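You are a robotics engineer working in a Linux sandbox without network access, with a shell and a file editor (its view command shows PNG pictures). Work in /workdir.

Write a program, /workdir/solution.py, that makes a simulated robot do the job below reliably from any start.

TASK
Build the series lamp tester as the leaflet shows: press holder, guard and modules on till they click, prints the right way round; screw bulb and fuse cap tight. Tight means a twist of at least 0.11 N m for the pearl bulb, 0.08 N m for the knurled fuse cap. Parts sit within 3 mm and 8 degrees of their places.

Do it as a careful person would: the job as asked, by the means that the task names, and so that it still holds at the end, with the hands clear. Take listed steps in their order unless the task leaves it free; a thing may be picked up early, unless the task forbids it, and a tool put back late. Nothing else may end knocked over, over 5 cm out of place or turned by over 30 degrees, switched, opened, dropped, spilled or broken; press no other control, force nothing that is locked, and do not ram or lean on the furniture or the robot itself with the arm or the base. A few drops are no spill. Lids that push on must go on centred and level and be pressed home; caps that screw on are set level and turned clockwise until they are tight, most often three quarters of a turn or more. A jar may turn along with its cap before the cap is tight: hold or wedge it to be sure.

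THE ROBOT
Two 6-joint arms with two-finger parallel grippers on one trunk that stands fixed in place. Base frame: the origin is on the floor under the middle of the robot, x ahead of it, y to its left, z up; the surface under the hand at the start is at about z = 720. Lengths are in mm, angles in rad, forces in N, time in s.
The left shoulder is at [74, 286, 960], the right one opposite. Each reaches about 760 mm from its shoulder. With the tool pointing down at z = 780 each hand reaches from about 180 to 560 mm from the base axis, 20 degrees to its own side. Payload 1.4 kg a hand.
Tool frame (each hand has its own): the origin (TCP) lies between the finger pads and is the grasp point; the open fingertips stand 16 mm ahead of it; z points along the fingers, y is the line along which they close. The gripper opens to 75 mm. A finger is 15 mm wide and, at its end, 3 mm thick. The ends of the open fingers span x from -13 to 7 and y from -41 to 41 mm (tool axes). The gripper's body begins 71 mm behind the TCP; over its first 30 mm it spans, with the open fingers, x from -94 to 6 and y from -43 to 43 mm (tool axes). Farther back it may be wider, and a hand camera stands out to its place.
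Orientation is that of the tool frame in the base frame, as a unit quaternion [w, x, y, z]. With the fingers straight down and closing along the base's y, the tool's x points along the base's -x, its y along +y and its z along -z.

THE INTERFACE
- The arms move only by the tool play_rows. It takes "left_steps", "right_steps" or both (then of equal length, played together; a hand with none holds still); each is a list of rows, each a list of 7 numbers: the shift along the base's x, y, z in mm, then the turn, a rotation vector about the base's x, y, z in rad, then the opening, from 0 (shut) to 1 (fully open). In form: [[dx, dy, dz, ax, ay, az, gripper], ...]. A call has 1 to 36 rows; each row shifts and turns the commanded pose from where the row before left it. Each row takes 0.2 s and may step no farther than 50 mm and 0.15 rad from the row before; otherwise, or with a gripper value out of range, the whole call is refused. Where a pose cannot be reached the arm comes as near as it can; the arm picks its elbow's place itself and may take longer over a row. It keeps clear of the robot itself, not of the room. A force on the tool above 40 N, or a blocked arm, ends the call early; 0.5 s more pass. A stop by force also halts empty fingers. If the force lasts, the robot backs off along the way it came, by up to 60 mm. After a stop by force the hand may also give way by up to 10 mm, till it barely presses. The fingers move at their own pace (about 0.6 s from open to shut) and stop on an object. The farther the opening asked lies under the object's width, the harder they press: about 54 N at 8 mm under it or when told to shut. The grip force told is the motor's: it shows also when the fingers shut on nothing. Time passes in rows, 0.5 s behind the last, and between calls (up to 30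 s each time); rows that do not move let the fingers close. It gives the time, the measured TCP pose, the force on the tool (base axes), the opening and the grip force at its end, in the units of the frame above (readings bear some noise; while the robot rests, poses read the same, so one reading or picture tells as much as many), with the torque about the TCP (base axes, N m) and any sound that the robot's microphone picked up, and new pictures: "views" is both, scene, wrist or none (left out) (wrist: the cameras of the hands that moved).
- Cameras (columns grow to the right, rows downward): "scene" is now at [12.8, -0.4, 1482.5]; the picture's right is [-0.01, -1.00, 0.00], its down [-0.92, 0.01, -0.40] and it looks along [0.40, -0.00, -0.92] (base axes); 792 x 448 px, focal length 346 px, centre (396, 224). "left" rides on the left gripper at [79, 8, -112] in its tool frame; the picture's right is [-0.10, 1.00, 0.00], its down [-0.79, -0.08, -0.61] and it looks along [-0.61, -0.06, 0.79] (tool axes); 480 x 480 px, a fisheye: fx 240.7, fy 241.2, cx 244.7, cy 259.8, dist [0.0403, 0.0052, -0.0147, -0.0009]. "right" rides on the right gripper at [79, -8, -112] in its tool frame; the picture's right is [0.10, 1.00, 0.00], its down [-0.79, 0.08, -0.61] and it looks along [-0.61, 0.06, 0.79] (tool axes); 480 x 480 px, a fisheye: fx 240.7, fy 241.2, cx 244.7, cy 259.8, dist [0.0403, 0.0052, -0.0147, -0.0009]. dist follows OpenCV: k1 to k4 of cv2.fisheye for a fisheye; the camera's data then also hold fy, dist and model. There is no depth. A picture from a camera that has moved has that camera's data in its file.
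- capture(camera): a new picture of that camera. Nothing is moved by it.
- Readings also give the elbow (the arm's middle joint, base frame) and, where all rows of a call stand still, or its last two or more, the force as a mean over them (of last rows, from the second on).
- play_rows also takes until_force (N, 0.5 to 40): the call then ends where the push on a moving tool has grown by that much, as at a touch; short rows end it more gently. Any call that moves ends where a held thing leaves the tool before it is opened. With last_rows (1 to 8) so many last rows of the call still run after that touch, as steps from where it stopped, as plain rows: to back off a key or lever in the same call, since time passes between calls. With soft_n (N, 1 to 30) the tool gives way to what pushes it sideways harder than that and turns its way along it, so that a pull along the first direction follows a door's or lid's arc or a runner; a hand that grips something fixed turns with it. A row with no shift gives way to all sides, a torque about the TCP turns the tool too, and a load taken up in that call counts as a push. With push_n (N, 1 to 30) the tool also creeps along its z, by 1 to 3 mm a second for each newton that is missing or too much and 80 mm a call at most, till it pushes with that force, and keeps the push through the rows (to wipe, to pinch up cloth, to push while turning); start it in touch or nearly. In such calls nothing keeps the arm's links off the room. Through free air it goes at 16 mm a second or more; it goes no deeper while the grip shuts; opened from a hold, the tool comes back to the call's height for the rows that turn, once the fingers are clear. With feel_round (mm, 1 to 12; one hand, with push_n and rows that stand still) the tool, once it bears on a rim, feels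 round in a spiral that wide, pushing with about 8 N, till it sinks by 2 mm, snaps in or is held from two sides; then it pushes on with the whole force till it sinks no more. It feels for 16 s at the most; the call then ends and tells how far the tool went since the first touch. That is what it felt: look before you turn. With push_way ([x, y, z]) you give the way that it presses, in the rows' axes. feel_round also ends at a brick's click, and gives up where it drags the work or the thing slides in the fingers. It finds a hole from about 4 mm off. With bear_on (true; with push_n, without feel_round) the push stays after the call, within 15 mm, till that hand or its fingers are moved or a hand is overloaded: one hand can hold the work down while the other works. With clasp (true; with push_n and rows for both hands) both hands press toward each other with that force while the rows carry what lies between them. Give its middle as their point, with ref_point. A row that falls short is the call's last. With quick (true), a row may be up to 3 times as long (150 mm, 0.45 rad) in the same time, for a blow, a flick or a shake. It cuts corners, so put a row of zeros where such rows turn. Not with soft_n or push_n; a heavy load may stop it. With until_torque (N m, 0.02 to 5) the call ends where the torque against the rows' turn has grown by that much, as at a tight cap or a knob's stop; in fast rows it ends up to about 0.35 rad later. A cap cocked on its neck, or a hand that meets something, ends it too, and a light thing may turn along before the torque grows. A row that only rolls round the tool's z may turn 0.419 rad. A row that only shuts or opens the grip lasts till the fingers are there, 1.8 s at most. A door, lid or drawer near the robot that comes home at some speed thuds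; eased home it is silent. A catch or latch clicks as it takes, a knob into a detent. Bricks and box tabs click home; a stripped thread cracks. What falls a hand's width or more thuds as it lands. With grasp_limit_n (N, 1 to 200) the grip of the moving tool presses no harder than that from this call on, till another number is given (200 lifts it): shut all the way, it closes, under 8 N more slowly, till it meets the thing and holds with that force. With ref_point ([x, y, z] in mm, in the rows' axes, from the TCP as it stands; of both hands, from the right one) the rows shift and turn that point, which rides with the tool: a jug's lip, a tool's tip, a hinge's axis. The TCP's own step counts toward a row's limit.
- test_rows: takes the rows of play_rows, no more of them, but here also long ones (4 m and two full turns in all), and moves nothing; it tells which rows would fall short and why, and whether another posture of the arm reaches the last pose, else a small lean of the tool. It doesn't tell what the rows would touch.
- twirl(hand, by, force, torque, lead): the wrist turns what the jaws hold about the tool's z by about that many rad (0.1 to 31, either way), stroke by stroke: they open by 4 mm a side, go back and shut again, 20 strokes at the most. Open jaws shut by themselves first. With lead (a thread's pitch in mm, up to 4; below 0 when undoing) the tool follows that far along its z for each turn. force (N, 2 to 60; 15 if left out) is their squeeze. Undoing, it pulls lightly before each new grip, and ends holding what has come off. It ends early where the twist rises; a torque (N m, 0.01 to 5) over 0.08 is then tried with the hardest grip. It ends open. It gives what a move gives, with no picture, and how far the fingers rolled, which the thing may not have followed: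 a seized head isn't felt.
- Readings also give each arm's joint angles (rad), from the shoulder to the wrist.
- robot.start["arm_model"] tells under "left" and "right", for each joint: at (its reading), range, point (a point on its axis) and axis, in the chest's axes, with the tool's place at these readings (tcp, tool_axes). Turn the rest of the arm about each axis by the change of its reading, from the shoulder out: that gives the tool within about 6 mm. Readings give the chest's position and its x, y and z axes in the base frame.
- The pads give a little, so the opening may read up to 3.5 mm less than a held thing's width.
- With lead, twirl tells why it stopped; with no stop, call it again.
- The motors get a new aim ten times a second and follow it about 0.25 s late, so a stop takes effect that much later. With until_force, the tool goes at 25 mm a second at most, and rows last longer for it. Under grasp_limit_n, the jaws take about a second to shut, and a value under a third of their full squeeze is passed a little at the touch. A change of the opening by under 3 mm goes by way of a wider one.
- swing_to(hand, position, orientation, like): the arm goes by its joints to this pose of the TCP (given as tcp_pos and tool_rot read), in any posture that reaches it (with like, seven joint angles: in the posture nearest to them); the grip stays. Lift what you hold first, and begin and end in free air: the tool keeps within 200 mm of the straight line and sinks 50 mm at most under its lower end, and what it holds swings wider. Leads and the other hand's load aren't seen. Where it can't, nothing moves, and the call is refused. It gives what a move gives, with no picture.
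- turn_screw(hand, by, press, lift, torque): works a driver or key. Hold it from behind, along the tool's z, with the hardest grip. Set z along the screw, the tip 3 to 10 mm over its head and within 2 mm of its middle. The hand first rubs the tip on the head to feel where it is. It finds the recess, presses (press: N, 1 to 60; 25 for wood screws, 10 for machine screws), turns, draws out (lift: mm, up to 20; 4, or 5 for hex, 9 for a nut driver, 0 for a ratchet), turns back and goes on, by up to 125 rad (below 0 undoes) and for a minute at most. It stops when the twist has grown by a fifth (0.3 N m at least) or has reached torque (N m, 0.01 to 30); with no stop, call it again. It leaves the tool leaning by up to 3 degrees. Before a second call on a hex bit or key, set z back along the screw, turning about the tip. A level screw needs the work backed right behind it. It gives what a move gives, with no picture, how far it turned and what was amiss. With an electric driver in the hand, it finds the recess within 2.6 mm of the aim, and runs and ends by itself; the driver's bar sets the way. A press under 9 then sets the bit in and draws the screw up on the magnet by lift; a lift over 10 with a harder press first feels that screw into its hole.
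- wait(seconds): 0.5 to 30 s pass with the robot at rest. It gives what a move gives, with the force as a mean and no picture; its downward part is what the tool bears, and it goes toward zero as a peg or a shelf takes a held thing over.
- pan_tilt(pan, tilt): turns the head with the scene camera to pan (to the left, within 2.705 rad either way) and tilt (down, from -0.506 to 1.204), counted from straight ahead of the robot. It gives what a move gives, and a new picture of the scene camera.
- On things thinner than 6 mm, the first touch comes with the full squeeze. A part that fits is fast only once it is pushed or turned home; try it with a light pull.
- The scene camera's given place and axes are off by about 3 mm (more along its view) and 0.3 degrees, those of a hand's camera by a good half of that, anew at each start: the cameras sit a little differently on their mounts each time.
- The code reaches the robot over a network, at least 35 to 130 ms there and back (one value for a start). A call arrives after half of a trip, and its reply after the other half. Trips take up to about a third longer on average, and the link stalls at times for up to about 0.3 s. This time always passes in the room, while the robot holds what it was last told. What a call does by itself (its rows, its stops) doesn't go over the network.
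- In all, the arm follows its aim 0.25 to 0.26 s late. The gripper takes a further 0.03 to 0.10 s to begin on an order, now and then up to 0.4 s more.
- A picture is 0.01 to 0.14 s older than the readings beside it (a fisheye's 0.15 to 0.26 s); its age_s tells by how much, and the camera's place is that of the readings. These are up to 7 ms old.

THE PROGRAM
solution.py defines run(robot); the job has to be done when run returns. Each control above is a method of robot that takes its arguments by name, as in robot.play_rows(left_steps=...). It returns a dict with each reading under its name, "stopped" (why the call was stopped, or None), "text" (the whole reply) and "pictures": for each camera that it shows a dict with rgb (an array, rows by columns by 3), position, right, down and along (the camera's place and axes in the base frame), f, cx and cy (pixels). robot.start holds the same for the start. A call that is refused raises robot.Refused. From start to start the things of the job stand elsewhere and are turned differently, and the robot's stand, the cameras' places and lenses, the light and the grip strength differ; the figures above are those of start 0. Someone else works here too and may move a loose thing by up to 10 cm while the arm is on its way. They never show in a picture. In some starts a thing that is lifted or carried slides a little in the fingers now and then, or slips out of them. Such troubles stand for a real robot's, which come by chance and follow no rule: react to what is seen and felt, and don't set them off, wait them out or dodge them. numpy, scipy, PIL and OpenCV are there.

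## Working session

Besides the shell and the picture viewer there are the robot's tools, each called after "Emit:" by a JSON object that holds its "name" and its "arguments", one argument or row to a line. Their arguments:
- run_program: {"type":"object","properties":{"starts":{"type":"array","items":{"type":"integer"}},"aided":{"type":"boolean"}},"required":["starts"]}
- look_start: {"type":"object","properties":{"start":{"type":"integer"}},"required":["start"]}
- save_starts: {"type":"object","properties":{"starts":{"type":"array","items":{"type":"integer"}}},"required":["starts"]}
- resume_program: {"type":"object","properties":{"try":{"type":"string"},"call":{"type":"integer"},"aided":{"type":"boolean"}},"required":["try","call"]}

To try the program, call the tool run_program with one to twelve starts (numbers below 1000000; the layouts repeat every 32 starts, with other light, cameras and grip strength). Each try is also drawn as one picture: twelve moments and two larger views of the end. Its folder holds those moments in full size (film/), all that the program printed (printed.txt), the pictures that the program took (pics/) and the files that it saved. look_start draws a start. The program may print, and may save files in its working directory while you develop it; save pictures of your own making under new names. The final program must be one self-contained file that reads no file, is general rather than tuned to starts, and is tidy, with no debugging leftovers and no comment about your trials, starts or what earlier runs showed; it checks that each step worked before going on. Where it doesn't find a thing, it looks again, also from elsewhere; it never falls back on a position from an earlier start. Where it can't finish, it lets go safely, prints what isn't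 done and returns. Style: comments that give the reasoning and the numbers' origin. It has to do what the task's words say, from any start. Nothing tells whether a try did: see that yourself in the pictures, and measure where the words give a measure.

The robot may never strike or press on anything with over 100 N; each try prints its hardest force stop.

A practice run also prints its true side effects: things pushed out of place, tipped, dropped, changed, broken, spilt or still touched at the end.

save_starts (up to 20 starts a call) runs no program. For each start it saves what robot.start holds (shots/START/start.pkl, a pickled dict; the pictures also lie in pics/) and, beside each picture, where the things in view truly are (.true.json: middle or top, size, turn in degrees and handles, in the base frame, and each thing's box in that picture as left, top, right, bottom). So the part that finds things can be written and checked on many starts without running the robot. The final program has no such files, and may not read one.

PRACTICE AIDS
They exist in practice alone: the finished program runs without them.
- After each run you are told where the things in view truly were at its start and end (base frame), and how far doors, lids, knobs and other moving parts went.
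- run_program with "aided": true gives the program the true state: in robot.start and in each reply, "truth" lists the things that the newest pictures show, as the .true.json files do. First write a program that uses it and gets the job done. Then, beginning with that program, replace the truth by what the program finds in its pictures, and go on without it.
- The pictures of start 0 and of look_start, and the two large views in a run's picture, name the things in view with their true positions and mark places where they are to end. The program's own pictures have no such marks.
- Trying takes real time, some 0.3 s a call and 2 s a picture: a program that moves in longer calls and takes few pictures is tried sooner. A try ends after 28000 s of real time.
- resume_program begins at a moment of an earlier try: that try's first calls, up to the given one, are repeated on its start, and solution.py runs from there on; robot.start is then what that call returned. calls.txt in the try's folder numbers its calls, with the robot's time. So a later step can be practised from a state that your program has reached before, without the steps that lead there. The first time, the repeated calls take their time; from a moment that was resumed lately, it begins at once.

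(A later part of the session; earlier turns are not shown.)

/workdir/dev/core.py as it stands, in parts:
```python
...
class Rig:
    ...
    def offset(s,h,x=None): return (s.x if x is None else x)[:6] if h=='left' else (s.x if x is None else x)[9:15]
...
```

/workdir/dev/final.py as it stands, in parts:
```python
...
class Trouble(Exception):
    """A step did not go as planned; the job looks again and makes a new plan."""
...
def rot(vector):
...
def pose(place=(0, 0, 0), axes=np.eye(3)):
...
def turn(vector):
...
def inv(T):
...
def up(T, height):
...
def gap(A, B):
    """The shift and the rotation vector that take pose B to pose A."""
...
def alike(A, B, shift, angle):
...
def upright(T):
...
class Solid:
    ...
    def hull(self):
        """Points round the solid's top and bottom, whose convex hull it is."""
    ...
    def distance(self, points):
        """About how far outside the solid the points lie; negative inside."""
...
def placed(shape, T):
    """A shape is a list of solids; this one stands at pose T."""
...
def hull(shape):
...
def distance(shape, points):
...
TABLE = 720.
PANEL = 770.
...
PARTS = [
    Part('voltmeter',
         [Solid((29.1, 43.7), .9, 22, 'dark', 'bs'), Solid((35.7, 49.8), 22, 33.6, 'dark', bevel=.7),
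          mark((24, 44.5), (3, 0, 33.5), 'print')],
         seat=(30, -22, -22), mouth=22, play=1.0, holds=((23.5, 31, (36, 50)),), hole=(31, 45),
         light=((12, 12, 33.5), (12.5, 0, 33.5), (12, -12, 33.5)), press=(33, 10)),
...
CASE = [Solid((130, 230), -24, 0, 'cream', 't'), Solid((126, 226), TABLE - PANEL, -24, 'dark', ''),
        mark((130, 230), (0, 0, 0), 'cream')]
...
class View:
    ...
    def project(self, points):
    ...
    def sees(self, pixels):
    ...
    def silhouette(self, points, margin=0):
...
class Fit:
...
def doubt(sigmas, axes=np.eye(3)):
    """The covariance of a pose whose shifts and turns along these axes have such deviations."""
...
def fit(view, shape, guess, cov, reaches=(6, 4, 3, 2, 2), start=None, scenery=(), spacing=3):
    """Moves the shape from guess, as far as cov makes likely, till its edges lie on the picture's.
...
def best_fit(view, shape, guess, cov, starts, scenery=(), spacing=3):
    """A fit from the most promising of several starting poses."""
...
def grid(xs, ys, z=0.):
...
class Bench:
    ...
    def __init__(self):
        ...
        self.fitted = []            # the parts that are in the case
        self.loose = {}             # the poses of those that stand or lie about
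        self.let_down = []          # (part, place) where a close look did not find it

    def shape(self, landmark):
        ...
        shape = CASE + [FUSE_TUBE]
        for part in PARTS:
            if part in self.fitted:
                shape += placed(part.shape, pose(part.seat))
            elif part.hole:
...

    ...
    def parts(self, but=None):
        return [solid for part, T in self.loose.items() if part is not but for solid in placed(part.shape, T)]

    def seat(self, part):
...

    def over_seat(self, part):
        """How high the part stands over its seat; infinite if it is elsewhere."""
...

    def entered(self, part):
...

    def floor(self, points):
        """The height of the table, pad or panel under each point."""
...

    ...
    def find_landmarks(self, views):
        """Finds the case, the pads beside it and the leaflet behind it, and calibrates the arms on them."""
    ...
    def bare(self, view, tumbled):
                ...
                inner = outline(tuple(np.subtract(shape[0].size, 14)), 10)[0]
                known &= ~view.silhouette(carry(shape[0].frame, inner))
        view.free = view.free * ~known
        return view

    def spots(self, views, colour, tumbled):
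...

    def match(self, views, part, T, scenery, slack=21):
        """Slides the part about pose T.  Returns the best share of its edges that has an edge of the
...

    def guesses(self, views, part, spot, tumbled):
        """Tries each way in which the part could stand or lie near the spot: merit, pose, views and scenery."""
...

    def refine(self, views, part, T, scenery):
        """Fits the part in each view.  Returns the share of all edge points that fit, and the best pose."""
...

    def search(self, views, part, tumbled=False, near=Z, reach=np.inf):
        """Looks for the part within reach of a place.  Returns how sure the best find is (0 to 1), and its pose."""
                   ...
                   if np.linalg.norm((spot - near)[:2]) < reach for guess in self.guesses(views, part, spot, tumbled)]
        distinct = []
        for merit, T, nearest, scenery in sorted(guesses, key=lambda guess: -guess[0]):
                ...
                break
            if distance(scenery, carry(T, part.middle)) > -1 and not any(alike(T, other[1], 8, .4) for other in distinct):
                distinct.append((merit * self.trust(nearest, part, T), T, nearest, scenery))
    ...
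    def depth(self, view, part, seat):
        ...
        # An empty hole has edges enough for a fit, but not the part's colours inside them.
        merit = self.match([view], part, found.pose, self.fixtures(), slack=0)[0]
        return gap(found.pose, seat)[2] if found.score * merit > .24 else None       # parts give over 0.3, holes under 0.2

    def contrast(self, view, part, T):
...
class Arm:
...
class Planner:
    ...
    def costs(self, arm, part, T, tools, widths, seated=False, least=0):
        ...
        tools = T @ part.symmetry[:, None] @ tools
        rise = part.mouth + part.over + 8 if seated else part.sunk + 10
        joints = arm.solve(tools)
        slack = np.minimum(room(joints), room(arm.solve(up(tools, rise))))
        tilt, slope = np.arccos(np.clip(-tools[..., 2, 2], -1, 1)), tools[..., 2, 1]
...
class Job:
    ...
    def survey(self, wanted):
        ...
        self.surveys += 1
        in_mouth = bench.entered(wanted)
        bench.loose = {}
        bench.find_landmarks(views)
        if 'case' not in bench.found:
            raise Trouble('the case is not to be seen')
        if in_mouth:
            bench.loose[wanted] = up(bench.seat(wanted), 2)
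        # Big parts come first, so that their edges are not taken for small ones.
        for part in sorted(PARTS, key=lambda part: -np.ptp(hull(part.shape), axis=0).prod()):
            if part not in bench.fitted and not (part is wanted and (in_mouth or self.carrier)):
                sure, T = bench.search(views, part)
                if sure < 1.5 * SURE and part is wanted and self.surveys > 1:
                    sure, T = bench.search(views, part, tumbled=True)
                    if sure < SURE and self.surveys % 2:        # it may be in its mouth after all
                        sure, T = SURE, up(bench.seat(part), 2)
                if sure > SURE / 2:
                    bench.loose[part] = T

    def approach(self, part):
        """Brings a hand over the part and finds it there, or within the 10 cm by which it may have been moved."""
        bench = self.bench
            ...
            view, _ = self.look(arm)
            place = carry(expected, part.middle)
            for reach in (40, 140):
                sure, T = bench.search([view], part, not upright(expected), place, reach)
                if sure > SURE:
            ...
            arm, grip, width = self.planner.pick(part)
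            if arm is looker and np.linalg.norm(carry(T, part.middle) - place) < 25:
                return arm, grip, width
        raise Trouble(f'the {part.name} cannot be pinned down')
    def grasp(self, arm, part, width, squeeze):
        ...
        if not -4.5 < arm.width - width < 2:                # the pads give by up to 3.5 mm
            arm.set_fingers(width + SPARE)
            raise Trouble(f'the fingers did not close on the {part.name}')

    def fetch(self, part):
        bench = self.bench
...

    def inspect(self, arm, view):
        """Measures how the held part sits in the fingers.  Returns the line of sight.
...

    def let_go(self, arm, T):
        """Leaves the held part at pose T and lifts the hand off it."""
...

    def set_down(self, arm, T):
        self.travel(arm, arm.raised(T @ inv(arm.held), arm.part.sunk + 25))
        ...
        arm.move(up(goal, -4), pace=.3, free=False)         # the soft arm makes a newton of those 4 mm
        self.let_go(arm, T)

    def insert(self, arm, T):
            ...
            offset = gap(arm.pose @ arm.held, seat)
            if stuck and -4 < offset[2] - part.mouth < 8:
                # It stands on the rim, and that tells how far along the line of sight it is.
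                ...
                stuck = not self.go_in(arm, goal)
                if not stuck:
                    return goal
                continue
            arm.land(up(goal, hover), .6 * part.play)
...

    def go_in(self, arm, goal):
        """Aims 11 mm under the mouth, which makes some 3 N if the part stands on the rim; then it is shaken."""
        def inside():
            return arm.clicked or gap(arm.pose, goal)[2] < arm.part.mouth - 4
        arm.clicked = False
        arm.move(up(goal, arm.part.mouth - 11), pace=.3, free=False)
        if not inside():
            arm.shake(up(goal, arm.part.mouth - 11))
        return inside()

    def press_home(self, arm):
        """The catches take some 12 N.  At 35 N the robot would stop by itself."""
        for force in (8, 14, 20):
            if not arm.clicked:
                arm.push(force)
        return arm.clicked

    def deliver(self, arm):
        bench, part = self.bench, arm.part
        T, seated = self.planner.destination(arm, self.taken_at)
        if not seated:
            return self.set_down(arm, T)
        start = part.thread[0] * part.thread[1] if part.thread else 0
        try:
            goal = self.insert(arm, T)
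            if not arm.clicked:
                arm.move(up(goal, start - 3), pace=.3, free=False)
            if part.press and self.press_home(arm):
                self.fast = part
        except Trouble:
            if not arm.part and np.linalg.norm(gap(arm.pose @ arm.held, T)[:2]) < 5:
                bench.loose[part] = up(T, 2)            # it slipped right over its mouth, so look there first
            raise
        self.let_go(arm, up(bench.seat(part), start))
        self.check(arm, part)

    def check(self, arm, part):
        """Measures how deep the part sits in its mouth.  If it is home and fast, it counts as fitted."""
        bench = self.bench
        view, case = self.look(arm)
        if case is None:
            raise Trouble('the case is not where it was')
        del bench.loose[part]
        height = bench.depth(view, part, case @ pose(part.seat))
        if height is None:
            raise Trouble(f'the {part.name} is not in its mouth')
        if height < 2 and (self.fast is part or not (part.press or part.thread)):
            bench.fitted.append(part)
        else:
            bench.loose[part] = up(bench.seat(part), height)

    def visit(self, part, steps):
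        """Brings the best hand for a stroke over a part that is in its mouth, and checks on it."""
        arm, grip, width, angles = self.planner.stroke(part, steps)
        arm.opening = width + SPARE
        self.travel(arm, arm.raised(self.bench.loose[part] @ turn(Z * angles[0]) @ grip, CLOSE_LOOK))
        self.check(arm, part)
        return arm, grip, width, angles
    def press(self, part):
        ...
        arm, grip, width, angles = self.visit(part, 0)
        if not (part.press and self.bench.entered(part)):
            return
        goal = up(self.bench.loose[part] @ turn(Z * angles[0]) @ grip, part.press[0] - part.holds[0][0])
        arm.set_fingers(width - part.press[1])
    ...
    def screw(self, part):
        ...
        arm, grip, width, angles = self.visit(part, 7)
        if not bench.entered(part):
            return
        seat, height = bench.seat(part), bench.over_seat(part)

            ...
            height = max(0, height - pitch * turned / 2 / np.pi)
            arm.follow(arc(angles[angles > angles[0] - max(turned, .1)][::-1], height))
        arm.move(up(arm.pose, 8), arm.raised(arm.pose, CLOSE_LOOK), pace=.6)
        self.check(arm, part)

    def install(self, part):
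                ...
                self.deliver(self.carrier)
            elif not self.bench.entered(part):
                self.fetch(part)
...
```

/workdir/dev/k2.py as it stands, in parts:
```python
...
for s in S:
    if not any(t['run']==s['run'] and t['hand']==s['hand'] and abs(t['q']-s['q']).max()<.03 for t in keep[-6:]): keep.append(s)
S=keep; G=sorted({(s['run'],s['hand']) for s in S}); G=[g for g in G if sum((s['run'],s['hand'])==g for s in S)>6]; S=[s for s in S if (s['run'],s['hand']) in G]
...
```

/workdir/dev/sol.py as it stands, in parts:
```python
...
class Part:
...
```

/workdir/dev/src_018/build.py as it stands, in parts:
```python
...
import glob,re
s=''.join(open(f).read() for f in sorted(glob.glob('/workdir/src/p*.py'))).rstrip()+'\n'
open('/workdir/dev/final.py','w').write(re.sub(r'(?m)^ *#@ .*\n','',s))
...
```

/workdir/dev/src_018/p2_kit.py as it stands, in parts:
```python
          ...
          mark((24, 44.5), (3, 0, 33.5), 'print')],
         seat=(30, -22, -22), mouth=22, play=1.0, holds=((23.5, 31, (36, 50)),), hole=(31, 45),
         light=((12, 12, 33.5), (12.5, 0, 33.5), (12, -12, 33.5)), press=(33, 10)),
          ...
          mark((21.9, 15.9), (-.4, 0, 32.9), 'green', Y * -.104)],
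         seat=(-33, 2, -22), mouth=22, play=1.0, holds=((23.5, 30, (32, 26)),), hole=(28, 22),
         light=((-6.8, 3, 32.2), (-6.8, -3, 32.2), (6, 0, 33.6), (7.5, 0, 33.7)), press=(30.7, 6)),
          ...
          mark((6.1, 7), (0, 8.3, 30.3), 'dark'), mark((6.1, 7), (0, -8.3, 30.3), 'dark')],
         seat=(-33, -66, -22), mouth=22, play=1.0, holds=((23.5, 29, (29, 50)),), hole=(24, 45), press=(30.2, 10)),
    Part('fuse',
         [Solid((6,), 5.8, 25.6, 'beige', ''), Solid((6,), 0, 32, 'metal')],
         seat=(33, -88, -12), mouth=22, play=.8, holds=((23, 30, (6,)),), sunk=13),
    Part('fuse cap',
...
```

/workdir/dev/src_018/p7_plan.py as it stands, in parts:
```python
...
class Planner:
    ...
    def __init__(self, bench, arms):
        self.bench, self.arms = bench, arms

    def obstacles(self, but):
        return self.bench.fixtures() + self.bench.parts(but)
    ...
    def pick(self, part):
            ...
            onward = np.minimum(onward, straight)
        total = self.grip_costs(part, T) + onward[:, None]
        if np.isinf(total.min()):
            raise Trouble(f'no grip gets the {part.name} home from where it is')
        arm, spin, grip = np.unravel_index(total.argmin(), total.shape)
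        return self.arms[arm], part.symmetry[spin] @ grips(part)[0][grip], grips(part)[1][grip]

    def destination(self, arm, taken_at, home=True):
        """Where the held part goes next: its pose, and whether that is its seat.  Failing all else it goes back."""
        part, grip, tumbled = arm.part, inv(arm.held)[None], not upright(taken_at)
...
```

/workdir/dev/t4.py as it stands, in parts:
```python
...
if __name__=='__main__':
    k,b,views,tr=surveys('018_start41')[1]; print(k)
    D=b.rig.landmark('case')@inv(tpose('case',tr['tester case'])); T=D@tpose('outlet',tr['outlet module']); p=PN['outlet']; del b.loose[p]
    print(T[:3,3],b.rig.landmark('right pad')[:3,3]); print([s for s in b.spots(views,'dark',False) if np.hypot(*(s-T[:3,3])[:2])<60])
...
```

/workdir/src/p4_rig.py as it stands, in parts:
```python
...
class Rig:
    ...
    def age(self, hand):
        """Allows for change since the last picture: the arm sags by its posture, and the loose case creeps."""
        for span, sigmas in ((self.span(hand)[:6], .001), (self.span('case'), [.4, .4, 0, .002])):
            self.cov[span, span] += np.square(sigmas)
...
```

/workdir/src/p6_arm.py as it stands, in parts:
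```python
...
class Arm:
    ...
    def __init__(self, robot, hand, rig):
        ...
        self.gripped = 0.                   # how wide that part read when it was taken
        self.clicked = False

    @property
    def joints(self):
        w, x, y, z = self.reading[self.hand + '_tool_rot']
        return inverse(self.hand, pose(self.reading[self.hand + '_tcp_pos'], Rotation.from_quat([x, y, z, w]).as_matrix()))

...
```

View /workdir/v/a.png

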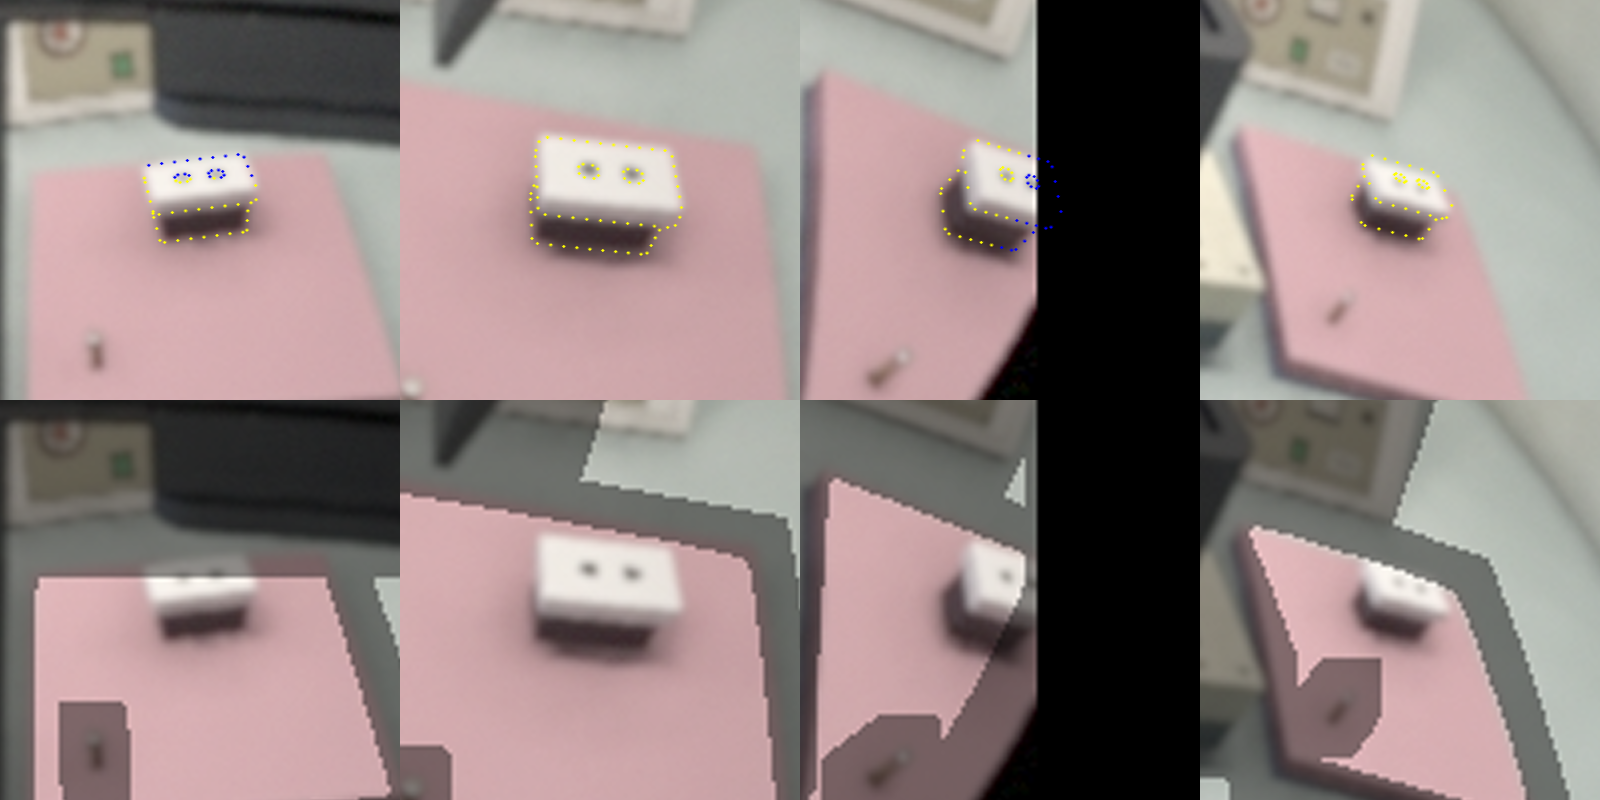

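```bash
cd /workdir/dev && export OPENBLAS_NUM_THREADS=1 && grep " survey " ../runs/018_start41/dbg.txt | sed -n 9,20p | cut -c1-120; cat > t5.py <<'E'
from t4 import *
k,b,views,tr=surveys('018_start41')[1]
D=b.rig.landmark('case')@inv(tpose('case',tr['tester case'])); T=D@tpose('outlet',tr['outlet module']); p=PN['outlet']; del b.loose[p]
print({q.name:T[:3,3] for q,T in b.loose.items()})
for s in b.spots(views,'dark',False):
    if np.hypot(*(s-T[:3,3])[:2])<35:
        m,U,vs,sc=max(b.guesses(views,p,s,False),key=lambda g:g[0]); print(s,round(m,2),fmt(gap(U,T)),b.trust(vs,p,U),b.refine(vs,p,U,sc)[0],[views.index(v) for v in vs],[round(b.match([v],p,U,sc,3)[0],2) for v in views[4:]])
E
timeout 300 python3 t5.py
```

```text
106 t263 survey guard 0.51 | err [ 3.3 -0.  -0.9] yaw -11 tilt 1/0
106 t263 survey lamp holder 0.30 | err [ 3.  -2.7  2.1] yaw -11 tilt 0/0
106 t263 survey bulb 0.43 | err [ 1.6  2.3 -0.2] yaw -168 tilt 0/0
106 t263 survey outlet 0.17 | err [-21.6 226.   44.4] yaw 9 tilt 82/0
106 t263 survey fuse cap 0.59 | err [ 0.7  0.  -0.2] yaw -62 tilt 0/0
106 t263 survey fuse 0.13 | err [2.1 0.1 0. ] yaw 11 tilt 0/0
135 t362 survey guard 0.45 | err [ 3.3 -0.1  0.2] yaw -11 tilt 1/0
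135 t362 survey lamp holder 0.37 | err [ 1.7 -1.3  2.4] yaw -13 tilt 0/0
135 t362 survey bulb 0.53 | err [-0.   2.8  2.1] yaw -168 tilt 0/0
135 t362 survey outlet 0.22 | err [-20.9 225.3  44.5] yaw 6 tilt 82/0
135 t362 survey fuse cap 0.67 | err [0.4 0.2 0.2] yaw -61 tilt 0/0
135 t362 survey fuse 0.17 | err [2.3 0.2 0.1] yaw 11 tilt 0/0
{'guard': array([564.49, 163.86, 743.18]), 'lamp holder': array([467.51, 182.74, 746.11]), 'bulb': array([ 378.72, -146.85,  719.83]), 'fuse cap': array([ 457.6 , -350.47,  719.86]), 'fuse': array([ 561.35, -391.09,  723.08])}
[ 613.5  -466.5   735.87] 0.24 [-2.6 -1.1 -0.2] [  0.    0.  170.9] 0.8299967487109249 0.7333333333333333 [5, 4, 7] [np.float64(0.21), np.float64(0.29), np.float64(0.24), np.float64(0.27)]
[ 643.5  -496.5   735.87] 0.19 [  6.4 -13.1  -0.2] [0.  0.  5.9] 0.7611072246424664 0.4623115577889447 [5, 4, 7] [np.float64(0.16), np.float64(0.18), np.float64(0.14), np.float64(0.18)]
[ 643.5  -466.5   735.87] 0.33 [ 3.4 -1.1 -0.2] [0.  0.  5.9] 0.8986156009811649 0.6979166666666666 [5, 6, 4] [np.float64(0.29), np.float64(0.31), np.float64(0.22), np.float64(0.25)]
[ 643.5  -436.5   735.87] 0.18 [-11.6  10.9  -0.2] [ 0.   0.  95.9] 0.8098600008644536 0.5689655172413793 [5, 6, 4] [np.float64(0.15), np.float64(0.17), np.float64(0.22), np.float64(0.22)]
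```

```bash
cd /workdir/dev && export OPENBLAS_NUM_THREADS=1 && cat > t6.py <<'E'
from u import *
import re
R=[]
for path in sorted(glob.glob('/workdir/runs/01[68]_*')):
    log=raw(path.split('/')[-1]); L=open(path+'/dbg.txt').read().split('\n') if glob.glob(path+'/dbg.txt') else open(path+'/printed.txt').read().split('\n'); last={}
    for l in L:
        m=re.match(r'(\d+) t\d+ went +\[([^\]]*)\] \[([^\]]*)\]',l)
        if m: last[int(m[1])]=np.r_[np.array(m[2].split(),float),np.radians(np.array(m[3].split(),float))]
    for k,g in last.items():
        d=log[k]; h=d['hand']
        if log[k-1]['tag']=='go_in' or h not in d['held']: continue
        p=PN[d['held'][h][0]]; e=g-np.r_[0,0,p.mouth-11,0,0,0]
        if e[2]>5.5: continue
        q=qread(d,h); dq=np.linalg.solve(jacobian(h,q),e); step=q-dq-qread(log[k-1],h); prev=next(x for x in log[k-1::-1] if not x['pictures'])
        shaken=len(prev['kw'][h+'_steps'])>=12
        R.append((p.name,dq,step,e)); print(path[-7:],f'{p.name:12s}',h[0],'S' if shaken else '-',e[:3].round(1),'err',(1000*dq).round(),'step',(1000*step).round(),'q',q[1:4])
for names in (('fuse','fuse cap','bulb','voltmeter','lamp holder'),('switch','outlet')):
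    E=np.array([r[1]*np.sign(r[2]) for r in R if r[0] in names]); print(1000*E.mean(0),1000*E.std(0)); E=np.array([r[3] for r in R if r[0] in names]); print(E.mean(0),E.std(0))
E
timeout 300 python3 t6.py
```

```text
_start1 voltmeter    r - [ 0.3 -0.2  0.7] err [-0. -4.  5. -4. -1. -1.] step [ -1.  12.  32. -45.  -0.   1.] q [ 1.01 -0.55 -0.54]
_start1 outlet       r S [ 0.  -1.   3.2] err [ -2. -13.   8.  -1.   1.   4.] step [ -2.  26.  18. -46.   2.  -6.] q [ 0.69  0.03 -0.73]
_start2 fuse cap     r S [1.6 0.6 3. ] err [-0. -6. -0. -3. -0.  0.] step [  1.  13.  26. -42.   3.   1.] q [ 1.03 -0.58 -0.49]
_start3 lamp holder  l S [ 0.2 -0.7  2.8] err [-1. -3. -5.  6. -0.  1.] step [ -0.  12.  31. -45.   1.  -2.] q [ 0.95 -0.47 -0.47]
_start3 bulb         l - [ 1.1 -0.1  2.1] err [-0. -4. -0. -2.  3. -3.] step [ -1.  20.  28. -46.  -1.  -1.] q [ 0.61 -0.03 -1.01]
_start3 guard        l S [0.5 0.3 1.9] err [  1. -11.  12. -11.   0.   2.] step [   0.    9.  355. -364.    0.    0.] q [ 0.73 -0.3  -0.75]
_start4 voltmeter    r S [ 1.  -0.1  0.2] err [ 0.  4. -8.  4. -4.  4.] step [ -4.   6.  45. -49.   7.   4.] q [ 1.08 -0.71 -0.54]
_start4 fuse         r S [ 0.4 -0.5  2.6] err [-2. -5. -1.  4.  1. -0.] step [ -0.  14.  32. -46.   2.  -1.] q [ 1.15 -0.83 -0.34]
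_start4 fuse cap     r S [ 1.  -0.4  3. ] err [-2. -9.  5. -4.  1.  2.] step [ -0.  20.  20. -36.  -1.  -4.] q [ 0.89 -0.37 -0.75]
start32 voltmeter    r S [ 0.8 -0.6  1.8] err [-1. -8. 10. -9. -2.  4.] step [ -1.  15.  33. -46.  -1.   3.] q [ 1.06 -0.63 -0.83]
start32 switch       r S [ 0.6 -0.1  4.3] err [ -1. -10.   3.   1.   0.   1.] step [  2.  13.  36. -54.  -3.  -1.] q [ 0.97 -0.48 -0.78]
start32 outlet       r S [-1.1  0.3  4. ] err [  1. -17.  17.  -6.   0.  -5.] step [ -3.  20.  25. -38.   8.   3.] q [ 1.03 -0.6  -0.48]
start32 fuse         r S [-0.3  0.9  2. ] err [  2. -12.  16. -12.  -0.  -2.] step [  2.  17.  29. -42.  -1.  -1.] q [ 1.02 -0.6  -0.75]
start32 fuse cap     r S [1.4 0.6 3.1] err [ 0. -7.  2. -5.  0.  2.] step [ -1.  15.  28. -40.   0.  -1.] q [ 1.04 -0.64 -0.73]
start32 lamp holder  l S [-0.2 -0.4  1.5] err [-0. -1. -5.  6. -2.  0.] step [  1.   6.  41. -51.   0.   0.] q [ 1.04 -0.6  -0.5 ]
start32 bulb         l S [ 0.1 -0.1  1.9] err [ 1. -4.  1.  0. -3. -2.] step [ -4.  10.  39. -46.  11.  -1.] q [ 0.96 -0.7  -0.58]
start32 guard        l S [ 0.2 -0.3  0.6] err [ -0.  -7.  12. -13.   0.   0.] step [  -1.   -6.  387. -378.    7.   -3.] q [ 0.79 -0.38 -0.87]
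start34 voltmeter    r - [ 0.2 -0.2 -1.6] err [ -0.  -2.  12. -13.  -1.   1.] step [  2.   5.  50. -64.  -3.  -2.] q [ 1.02 -0.54 -0.85]
start34 outlet       r S [-0.3  0.   4.2] err [ -0. -14.   8.  -1.   2.  -2.] step [ -3.  22.  11. -31.   3.  -1.] q [ 0.97 -0.48 -0.54]
start34 fuse         r S [0.1 0.1 2.7] err [  1. -14.  15. -11.  -2.  -2.] step [  1.  17.  28. -46.   0.  -4.] q [ 1.   -0.55 -0.5 ]
start34 fuse cap     r S [0.8 0.3 4.4] err [-0. -6. -6.  8.  0. -2.] step [  1.  14.  36. -51.   3.   2.] q [ 1.03 -0.59 -0.47]
start34 lamp holder  l S [ 0.4 -0.9  0.1] err [-3.  1. -1. -2.  3.  1.] step [  4.  23.  14. -34.  -0.  -2.] q [ 0.89 -0.37 -0.44]
start34 bulb         l S [-0.1 -0.3  3.3] err [-1. -6. -2.  5. -0. -3.] step [ -7.  21.  10. -20.  17.   6.] q [ 0.9  -0.62 -0.28]
start34 guard        l S [-0.2  0.2  2.2] err [-0. -6.  2.  1.  1. -0.] step [   1.   12.  346. -363.   -1.    3.] q [ 0.68 -0.23 -0.69]
start43 switch       r S [ 1.1 -0.9  3.3] err [ -0. -25.  40. -25.  -6.   2.] step [ -3.  28.   6. -24.   1.  -2.] q [ 1.25 -1.02 -0.53]
start43 outlet       r S [0.6 0.3 4.1] err [ 0. -5. -6.  7. -0.  0.] step [  1.   6.  41. -49.  -3.   0.] q [ 1.06 -0.67 -0.65]
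start43 fuse         r S [-0.3 -0.2  2.4] err [ -0. -14.  20. -14.   2.   2.] step [ -1.  13.  33. -49.  -2.  -2.] q [ 1.05 -0.63 -0.92]
start43 fuse cap     r S [0.2 0.5 3. ] err [-1. -6. -0.  2.  5.  0.] step [  1.   8.  34. -46.   2.   3.] q [ 1.05 -0.61 -0.94]
start45 voltmeter    r S [-0.6  1.3  0.9] err [ 1. -7. 10. -7.  4. -3.] step [  3.  20.   8. -25. -12.  -4.] q [ 1.03 -0.57 -0.52]
start45 switch       r S [-0.2 -0.7  3.4] err [ -0. -12.   8.  -1.  -2.   0.] step [ -1.  11.  28. -44.  -1.  -1.] q [ 0.91 -0.39 -0.61]
start45 outlet       r S [ 0.2 -1.   3.6] err [-1. -6. -4.  9. -4. -1.] step [ -3.  14.  24. -44.   3.  -4.] q [ 0.83 -0.23 -0.64]
start45 fuse         r S [0.8 0.  2.1] err [  1. -11.  12. -11.  -3.  -1.] step [  1.  13.  31. -44.  -6.  -2.] q [ 0.99 -0.55 -0.47]
start45 fuse cap     r S [ 0.7 -0.7  2.4] err [-1. -9.  7. -5. -1. -0.] step [ -0.  10.  26. -41.  -0.   0.] q [ 0.98 -0.51 -0.51]
start45 lamp holder  r S [-0.  -0.6 -3. ] err [ -0.  -3.  18. -18.  -1.   1.] step [ -2.   1.  53. -61.  -1.  -3.] q [ 1.   -0.59 -0.78]
start45 bulb         r S [1.3 0.8 1.9] err [-0. -1. -4. -1.  0. -0.] step [ -1.   5.  50. -59.   1.  -1.] q [ 0.87 -0.48 -0.89]
start45 guard        l S [0.1 0.4 1.6] err [ 1. -7.  9. -8. -3.  0.] step [  -2.   29.  315. -346.    5.   -4.] q [ 0.8  -0.32 -1.14]
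start46 voltmeter    r S [0.  0.2 3.7] err [ -0. -10.   5.  -0.   2.  -2.] step [  1.  24.   8. -36.   1.  -4.] q [ 0.89 -0.19 -0.88]
start46 switch       r S [ 0.7 -1.2  2.1] err [-2. -4. -1.  5. -2.  0.] step [  1.  11.  31. -46.  -1.  -1.] q [ 0.97 -0.49 -0.59]
start46 outlet       r S [-0.3 -0.3  2.9] err [-1. -7.  1.  5.  1.  1.] step [ -1.  22.  26. -50.   3.   0.] q [ 0.86 -0.27 -0.64]
start46 fuse         r S [0.  0.1 1.5] err [ 2. -4. -0.  3. -6. -2.] step [ -1.  17.  20. -34.   5.   1.] q [ 0.94 -0.43 -0.53]
start51 voltmeter    l S [ 0.7 -1.   1.5] err [-0. -3.  0. -3. -3. -1.] step [ -1.  11.  27. -37.  -1.   1.] q [ 1.11 -0.77 -0.51]
start51 switch       r S [-0.9  0.6  2.9] err [  2. -10.   8.  -3.  -0.  -0.] step [  0.  17.  23. -38.   5.  -0.] q [ 0.99 -0.56 -0.69]
start51 outlet       r S [-0.5  0.4  1.3] err [ 2. -8.  9. -7. -3. -2.] step [ -1.  15.  31. -47.   2.  -2.] q [ 0.94 -0.44 -0.62]
start51 fuse         r S [-0.5 -0.8  0. ] err [-1.  3. -7. 10.  0. -1.] step [ -1.  13.  35. -54.   1.   1.] q [ 0.96 -0.51 -0.55]
start51 fuse cap     l S [ 0.3 -0.4  3.5] err [-0. -9.  4. -2. -0. -1.] step [  2.   8.  32. -43.  -4.  -2.] q [ 1.02 -0.6  -0.82]
start51 lamp holder  l S [-0.6 -0.6  2.7] err [-2. -8.  4.  1.  1.  0.] step [ -0.  18.  19. -37.   2.  -2.] q [ 0.87 -0.36 -0.5 ]
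start51 bulb         l S [-0.3 -1.2  5.1] err [ -3. -17.   8.  -4.   1.   2.] step [  7.  31.  10. -25. -19.  -7.] q [ 0.78 -0.34 -0.42]
start51 guard        l S [ 0.2 -0.4  0.7] err [-2. -0. -2.  2.  3.  1.] step [   2.   36.  306. -343.   -2.    1.] q [ 0.66 -0.18 -0.75]
start59 voltmeter    r S [0.8 0.4 3.4] err [ 1. -4. -7.  6. -1.  5.] step [ -1.  23.   1. -21.  -0.   2.] q [ 1.07 -0.65 -0.45]
start59 switch       r - [-0.1  0.3  3. ] err [-0. -5. -2.  6.  3. -2.] step [ -8.  12.  30. -47.  12.  -2.] q [ 0.92 -0.4  -0.6 ]
start59 outlet       r S [ 0.  -0.4  4.3] err [-1. -9. -2.  9. -1.  1.] step [ -1.  21.  19. -37.  -0.  -0.] q [ 0.88 -0.3  -0.57]
start59 fuse         r S [ 0.9 -0.4  1.2] err [-0. -1. -4.  1. -2.  2.] step [  1.   2.  45. -54.  -5.   2.] q [ 1.   -0.57 -0.46]
start59 fuse cap     r S [2.4 0.4 2.3] err [ 1. -2. -2. -6. -2.  0.] step [  3.  25.  14. -37.  -1.   0.] q [ 0.71  0.07 -1.32]
[ 0.13 -5.61  2.92  2.3  -0.14  0.34] [1.13 4.65 7.52 6.68 2.32 1.93]
[ 0.43 -0.12  2.01  0.   -0.   -0.  ] [0.67 0.57 1.57 0.   0.   0.  ]
[  0.11 -10.4    6.14  -0.01  -0.02  -0.52] [ 1.28  5.51 11.09  8.54  2.54  1.99]
[-0.01 -0.26  3.33  0.   -0.   -0.  ] [0.6  0.59 0.84 0.   0.   0.  ]
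```

```bash
cd /workdir && python3 - <<'E'
def edit(f,*pairs):
    p='/workdir/src/'+f; s=open(p).read()
    for a,b in pairs:
        if isinstance(a,tuple):
            i=s.index(a[0]); j=s.index(a[1],i); s=s[:i]+b+s[j:]
        else:
            assert s.count(a)==1,(f,a,s.count(a)); s=s.replace(a,b)
    open(p,'w').write(s)
open('/workdir/dev/ed.py','w').write('''def edit(f,*pairs):
    p='/workdir/src/'+f; s=open(p).read()
    for a,b in pairs:
        if isinstance(a,tuple):
            i=s.index(a[0]); j=s.index(a[1],i); s=s[:i]+b+s[j:]
        else:
            assert s.count(a)==1,(f,a,s.count(a)); s=s.replace(a,b)
    open(p,'w').write(s)
''')
edit('p2_kit.py',("holds=((23.5, 31,","holds=((25, 31,"),("holds=((23.5, 30,","holds=((25, 30,"),("holds=((23.5, 29,","holds=((25, 29,"),("holds=((23, 30,","holds=((24, 30,"))
edit('p4_rig.py',("((self.span(hand)[:6], .001), (self.span('case'), [.4, .4, 0, .002]))","((self.span(hand)[:6], .0006), (self.span('case'), [.3, .3, 0, .0015]))"))
edit('p6_arm.py',("""        self.clicked = False

    @property
    def joints""","""        self.clicked = False
        self.set_fingers(OPEN)
        rig.mounts[hand] = fit_mount(self.look(), OPEN)

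    @property
    def joints"""))
edit('p7_plan.py',("""        self.bench, self.arms = bench, arms
""","""        self.bench, self.arms = bench, arms
        self.failed = []        # the tool's places at which a grip has failed
"""),
("""        total = self.grip_costs(part, T) + onward[:, None]
""","""        total = self.grip_costs(part, T) + onward[:, None]
        tools = T @ part.symmetry[:, None] @ grips(part)[0]
        for arm, costs in zip(self.arms, total):
            # Among equals it keeps to the posture that it has; the camera should see the part; what failed is avoided.
            costs += .1 * np.nan_to_num(abs(arm.solve(tools) - arm.joints).max(-1))
            costs += hidden(self.obstacles(part), carry(T, part.middle), (tools @ mount(arm.hand))[..., :3, 3])
            costs += sum(abs(tools - failed)[..., :3, :].max((-1, -2)) < .3 for failed in self.failed)
"""))
E
grep -n "failed" src/p7_plan.py
```

```text
65:        self.failed = []        # the tool's places at which a grip has failed
124:            # Among equals it keeps to the posture that it has; the camera should see the part; what failed is avoided.
127:            costs += sum(abs(tools - failed)[..., :3, :].max((-1, -2)) < .3 for failed in self.failed)
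```

```bash
cd /workdir/dev && python3 - <<'E'
from ed import edit
edit('p2_kit.py',("""    @property
    def symmetry(self):""","""    @property
    def start(self):
        \"\"\"How high over its seat its thread takes it.\"\"\"
        return self.thread[0] * self.thread[1] if self.thread else 0

    @property
    def symmetry(self):"""))
edit('p7_plan.py',("# the tool's places at which a grip has failed","# the tool's poses at which a grip on the present part has failed"),
("sum(abs(tools - failed)[..., :3, :].max((-1, -2)) < .3 for","sum(abs(tools - failed)[..., :3, :3].max((-1, -2)) < .3 for"),
("""        rise = part.mouth + part.over + 8 if seated else part.sunk + 10
""",""),("arm.solve(up(tools, rise))","arm.solve(up(tools, self.bench.rise(part, T)))"))
edit('p4_rig.py',
("""        self.loose = {}             # the poses of those that stand or lie about
""","""        self.entered = {}           # for one that is in its mouth but not yet fast: its height over the seat
        self.loose = {}             # the poses of those that stand or lie about
"""),
("""        return [solid for part, T in self.loose.items() if part is not but for solid in placed(part.shape, T)]
""","""        poses = {**self.loose, **{part: up(self.seat(part), height) for part, height in self.entered.items()}}
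        return [solid for part, T in poses.items() if part is not but for solid in placed(part.shape, T)]
"""),
(("    def over_seat(self","    def floor("),'''    def at_mouth(self, part, T):
        return np.hypot(*gap(T, self.seat(part))[:2]) < 15

    def rise(self, part, T):
        """How far the part at pose T must go straight up to be well free."""
        return 10 + (part.mouth + part.over if self.at_mouth(part, T) else part.sunk)

''')) if 'def over_seat' in open('/workdir/src/p4_rig.py').read() else edit('p5_bench.py',
("""        self.loose = {}             # the poses of those that stand or lie about
""","""        self.entered = {}           # for one that is in its mouth but not yet fast: its height over the seat
        self.loose = {}             # the poses of those that stand or lie about
"""),
("""        return [solid for part, T in self.loose.items() if part is not but for solid in placed(part.shape, T)]
""","""        poses = {**self.loose, **{part: up(self.seat(part), height) for part, height in self.entered.items()}}
        return [solid for part, T in poses.items() if part is not but for solid in placed(part.shape, T)]
"""),
(("    def over_seat(self","    def floor("),'''    def at_mouth(self, part, T):
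        return np.hypot(*gap(T, self.seat(part))[:2]) < 15

    def rise(self, part, T):
        """How far the part at pose T must go straight up to be well free."""
        return 10 + (part.mouth + part.over if self.at_mouth(part, T) else part.sunk)

'''))
edit('p5_bench.py',
("""                known &= ~view.silhouette(carry(shape[0].frame, inner))
""","""                known &= ~view.silhouette(carry(shape[0].frame, inner))
                for solid in shape[len(CASE):]:     # the panel's holes and fittings
                    known |= view.silhouette(solid.hull(), 3)
"""),
(("    def guesses(self","    def refine("),'''    def guesses(self, views, part, poses, slack):
        """Tries poses of the part that lie close together.  Returns for each: merit, pose, views and scenery."""
        place = carry(poses[0], part.middle) + 5 * Z
        scenery = [solid for solid in self.fixtures() + self.parts() if solid.distance(place) < 80]
        views = [view for view in views if view.sees(view.project(place)) and not hidden(scenery, place, view.camera[:3, 3])]
        views = sorted(views, key=lambda view: np.linalg.norm(view.camera[:3, 3] - place))[:3]
        return [self.match(views, part, T, scenery, slack) + (views, scenery) for T in poses if views]

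'''),
("def match(self, views, part, T, scenery, slack=21):","def match(self, views, part, T, scenery, slack):"),
(("    def search(self","        distinct = []"),'''    def search(self, views, part, tumbled=False, last=None, reach=np.inf):
        """Looks for the part, within reach of its last pose.  Returns how sure the best find is (0 to 1), and its pose."""
        def near(place):
            return last is None or np.hypot(*(place - carry(last, part.middle))[:2]) < reach
        self.loose.pop(part, None)
        stances, seat, fixtures = part.stances(15, tumbled), self.seat(part), placed(self.shape('case'), self.rig.landmark('case'))
        core = part.middle + .6 * (hull(part.shape) - part.middle)
        guesses = []
        for spot in filter(near, self.spots(views, part.shape[0].colour, tumbled)):
            poses = stances + [pose(-Z * part.sunk)] * (part.sunk > 0 and TABLE + 5 < spot[2] < PANEL - 5)   # in a pad's hole
            guesses += self.guesses(views, part, pose(spot) @ np.array(poses), 21)
        guesses = [guess for guess in guesses if distance(fixtures, carry(guess[1], core)).min() > -1]
        if last is not None:
            guesses += self.guesses(views, part, [last], 6)
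        if tumbled and near(seat[:3, 3]):           # it may be stuck in its mouth, level or cocked
            tilts = [rot(Z * k * np.pi / 4) @ X * .25 for k in range(8)] + [0 * X]
            guesses += self.guesses(views, part, [up(seat, share * part.mouth) @ turn(tilt) for share in (1, .5) for tilt in tilts], 6)
'''),
("""            if distance(scenery, carry(T, part.middle)) > -1 and not any(""","""            if not any("""),
("""        return gap(found.pose, seat)[2] if found.score * merit > .24 else None       # parts give over 0.3, holes under 0.2
""","""        height = gap(found.pose, seat)[2]
        return height if found.score * merit > .24 and height < part.mouth - 3 else None    # parts give over 0.3, holes under 0.2
"""),("self.fixtures(), slack=0)","self.fixtures(), 0)"))
edit('p8_job.py',
("""        in_mouth = bench.entered(wanted)
        bench.loose = {}
        bench.find_landmarks(views)
""","""        entered, bench.entered, bench.loose = bench.entered, {}, {}
        bench.find_landmarks(views)
        bench.entered = entered
"""),
(("        if in_mouth:","    def approach("),'''        # Big parts come first, so that their edges are not taken for small ones.
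        for part in sorted(PARTS, key=lambda part: -np.ptp(hull(part.shape), axis=0).prod()):
            if part not in bench.fitted + list(entered) + [arm.part for arm in self.arms]:
                sure, T = bench.search(views, part)
                if sure < 1.5 * SURE and part is wanted and self.surveys > 1:
                    sure, T = max((sure, T), bench.search(views, part, tumbled=True), key=lambda find: find[0])
                #@ dbg('survey', part, T, f'{sure:.2f}')
                if sure > SURE / 2 and not bench.at_mouth(part, T):
                    bench.loose[part] = T
                elif part is wanted and self.surveys > 1:       # its mouth hides much of it, so that takes a close look
                    bench.entered[part] = part.start

'''),
("""            place = carry(expected, part.middle)
""",""),("not upright(expected), place, reach)","not upright(expected), expected, reach)"),
("""            if arm is looker and np.linalg.norm(carry(T, part.middle) - place) < 25:
""","""            if arm is looker and alike(arm.pose, arm.raised(bench.loose[part] @ grip, CLOSE_LOOK), 20, .3):
"""),
("""            arm.set_fingers(width + SPARE)
            raise Trouble(f'the fingers did not close""","""            arm.set_fingers(width + SPARE)
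            self.planner.failed.append(arm.pose)
            raise Trouble(f'the fingers did not close"""),
(("    def fetch(self","    def inspect("),'''    def withdraw(self, arm):
        arm.move(up(arm.pose, 8), arm.raised(arm.pose, CLOSE_LOOK), pace=.6)

    def fetch(self, part):
        """Picks the part up, if a last look shows it between the fingers."""
        bench = self.bench
        arm, grip, width = self.approach(part)
        T = bench.loose[part]
        arm.opening = width + SPARE
        arm.move(arm.raised(T @ grip, CLOSE_LOOK))
        arm.move(up(T @ grip, 10), T @ grip, pace=.5, free=False)
        view, scenery = arm.look(), bench.fixtures() + bench.parts(but=part)
        tilt = .01 if T[2, 2] > .999 else .04
        found = fit(view, part.shape, T, doubt([2, 2, 1.2, tilt, tilt, .03]), scenery=scenery, spacing=2)
        if found.count < 15:                # something hides it, so the look from above has to do
            found = Fit(T, 1)
        elif found.score < .65:             # a finger may have pushed it
            starts = [pose(shift) @ T for shift in grid((-5, 0, 5), (-5, 0, 5)).reshape(-1, 3)]
            pushed = best_fit(view, part.shape, T, doubt([5, 5, 1.2, tilt, tilt, .2]), starts, scenery)
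            found = pushed if pushed.score > found.score + .1 else found
        #@ dbg('at', part, found.pose, f'{found.score:.2f}/{found.count} moved {g6(gap(found.pose, T))} arm off {g6(gap(arm.pose, found.pose @ grip))}')
        if found.score < .55:
            print(f'the {part.name} is not between the fingers; looking again')
            self.planner.failed.append(arm.pose)
            return self.withdraw(arm)
        arm.land(found.pose @ grip, 1.8)
        held = inv(arm.pose) @ found.pose
        self.grasp(arm, part, width, part.squeeze)
        arm.part, arm.held, arm.gripped = part, held, arm.width
        self.taken_at = found.pose
        del bench.loose[part]
        arm.move(up(arm.pose, bench.rise(part, found.pose)), pace=.4)

'''),
(("    def let_go(self","    def set_down("),'''    def let_go(self, arm):
        arm.push(0)
        arm.set_fingers(arm.gripped + SPARE)
        self.withdraw(arm)

'''),
("""        self.let_go(arm, T)
""","""        self.bench.loose[arm.part] = T
        self.let_go(arm)
"""),
("if stuck and -4 < offset[2] - part.mouth < 8:","if stuck and abs(offset[2] - part.mouth) < 8:"),
("""                if not stuck:
                    return goal
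""","""                if not stuck:
                    return
"""),
(("    def go_in(self","    def press_home("),'''    def go_in(self, arm, goal):
        """Lowers the part into its mouth, and tells whether it went in.

        The first aim is 11 mm under the mouth, which makes some 3 N if the part stands on the rim; then it is shaken.
        """
        def below(height):
            #@ dbg('went', None, None, g6(gap(arm.pose, goal)))
            return arm.clicked or gap(arm.pose, goal)[2] < height
        part, arm.clicked = arm.part, False
        arm.move(up(goal, part.mouth - 11), pace=.3, free=False)
        if not below(part.mouth - 4):
            arm.shake(up(goal, part.mouth - 11))
        # A thread's mouth is wide, but a part that is set on it 2 mm off its middle tips over.
        if not below(part.mouth - 4) or (part.thread and np.hypot(*gap(arm.pose, goal)[:2]) > 1.8):
            return False
        if not arm.clicked:
            arm.move(up(goal, part.start - 3), pace=.3, free=False)
        return below(max(part.mouth - 7, part.mouth / 2))

'''),
(("        start = part.thread[0] * part","    def visit("),'''        try:
            self.insert(arm, T)
            if part.press and self.press_home(arm):
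                self.fast = part
        except Trouble:
            if not arm.part and bench.at_mouth(part, arm.pose @ arm.held):      # it slipped right over its mouth
                bench.entered[part] = part.start
            raise
        bench.entered[part] = part.start
        self.let_go(arm)
        self.check(arm, part)

    def check(self, arm, part):
        """Measures how deep the part sits in its mouth.  If it is home and fast, it counts as fitted."""
        bench = self.bench
        view, case = self.look(arm)
        if case is None:
            raise Trouble('the case is not where it was')
        del bench.entered[part]
        height = bench.depth(view, part, case @ pose(part.seat))
        if height is None:
            sure, T = bench.search([view], part, True, bench.seat(part), 100)
            #@ dbg('close', part, T, f'{sure:.2f} by its mouth')
            if sure < SURE:
                raise Trouble(f'the {part.name} is not in its mouth')
            bench.loose[part] = T
        elif height < 2 and (self.fast is part or not (part.press or part.thread)):
            bench.fitted.append(part)
        else:
            bench.entered[part] = height

'''),
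("arm.raised(self.bench.loose[part] @ turn(Z * angles[0]) @ grip, CLOSE_LOOK))\n        self.check","arm.raised(self.bench.seat(part) @ turn(Z * angles[0]) @ grip, CLOSE_LOOK + self.bench.entered[part]))\n        self.check"),
("if not (part.press and self.bench.entered(part)):","if not (part.press and part in self.bench.entered):"),
("goal = up(self.bench.loose[part] @ turn(Z * angles[0]) @ grip, part.press[0] - part.holds[0][0])","goal = up(self.bench.seat(part) @ turn(Z * angles[0]) @ grip, self.bench.entered[part] + part.press[0] - part.holds[0][0])"),
("        if not bench.entered(part):\n            return\n        seat, height = bench.seat(part), bench.over_seat(part)","        if part not in bench.entered:\n            return\n        seat, height = bench.seat(part), bench.entered[part]"),
("""[::-1], height))
        arm.move(up(arm.pose, 8), arm.raised(arm.pose, CLOSE_LOOK), pace=.6)
""","""[::-1], height))
        self.withdraw(arm)
"""),
("elif not self.bench.entered(part):","elif part not in self.bench.entered:"),
("""        for part in PARTS:
            for attempt in range(8):""","""        for part in PARTS:
            self.planner.failed = []
            for attempt in range(8):"""),
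)
E
grep -n "def " ../src/p4_rig.py | head -20; cd .. && python3 src/build.py && python3 -m pyflakes dev/final.py 2>&1 | head
```

```text
14:    def __init__(self):
25:    def span(name):
30:    def slope(self, function, span):
39:    def errors(self, hand):
44:    def tool(self, hand, joints):
49:    def solve(self, hand, T):
54:    def camera(self, hand, joints):
57:    def landmark(self, name):
61:    def put(self, name, T):
68:    def age(self, hand):
73:    def linearise(self, view, name, seen):
75:        def miss(rig):
79:    def expect(self, view, name):
84:    def learn(self, view, name, found):
python3.13: No module named pyflakes
```

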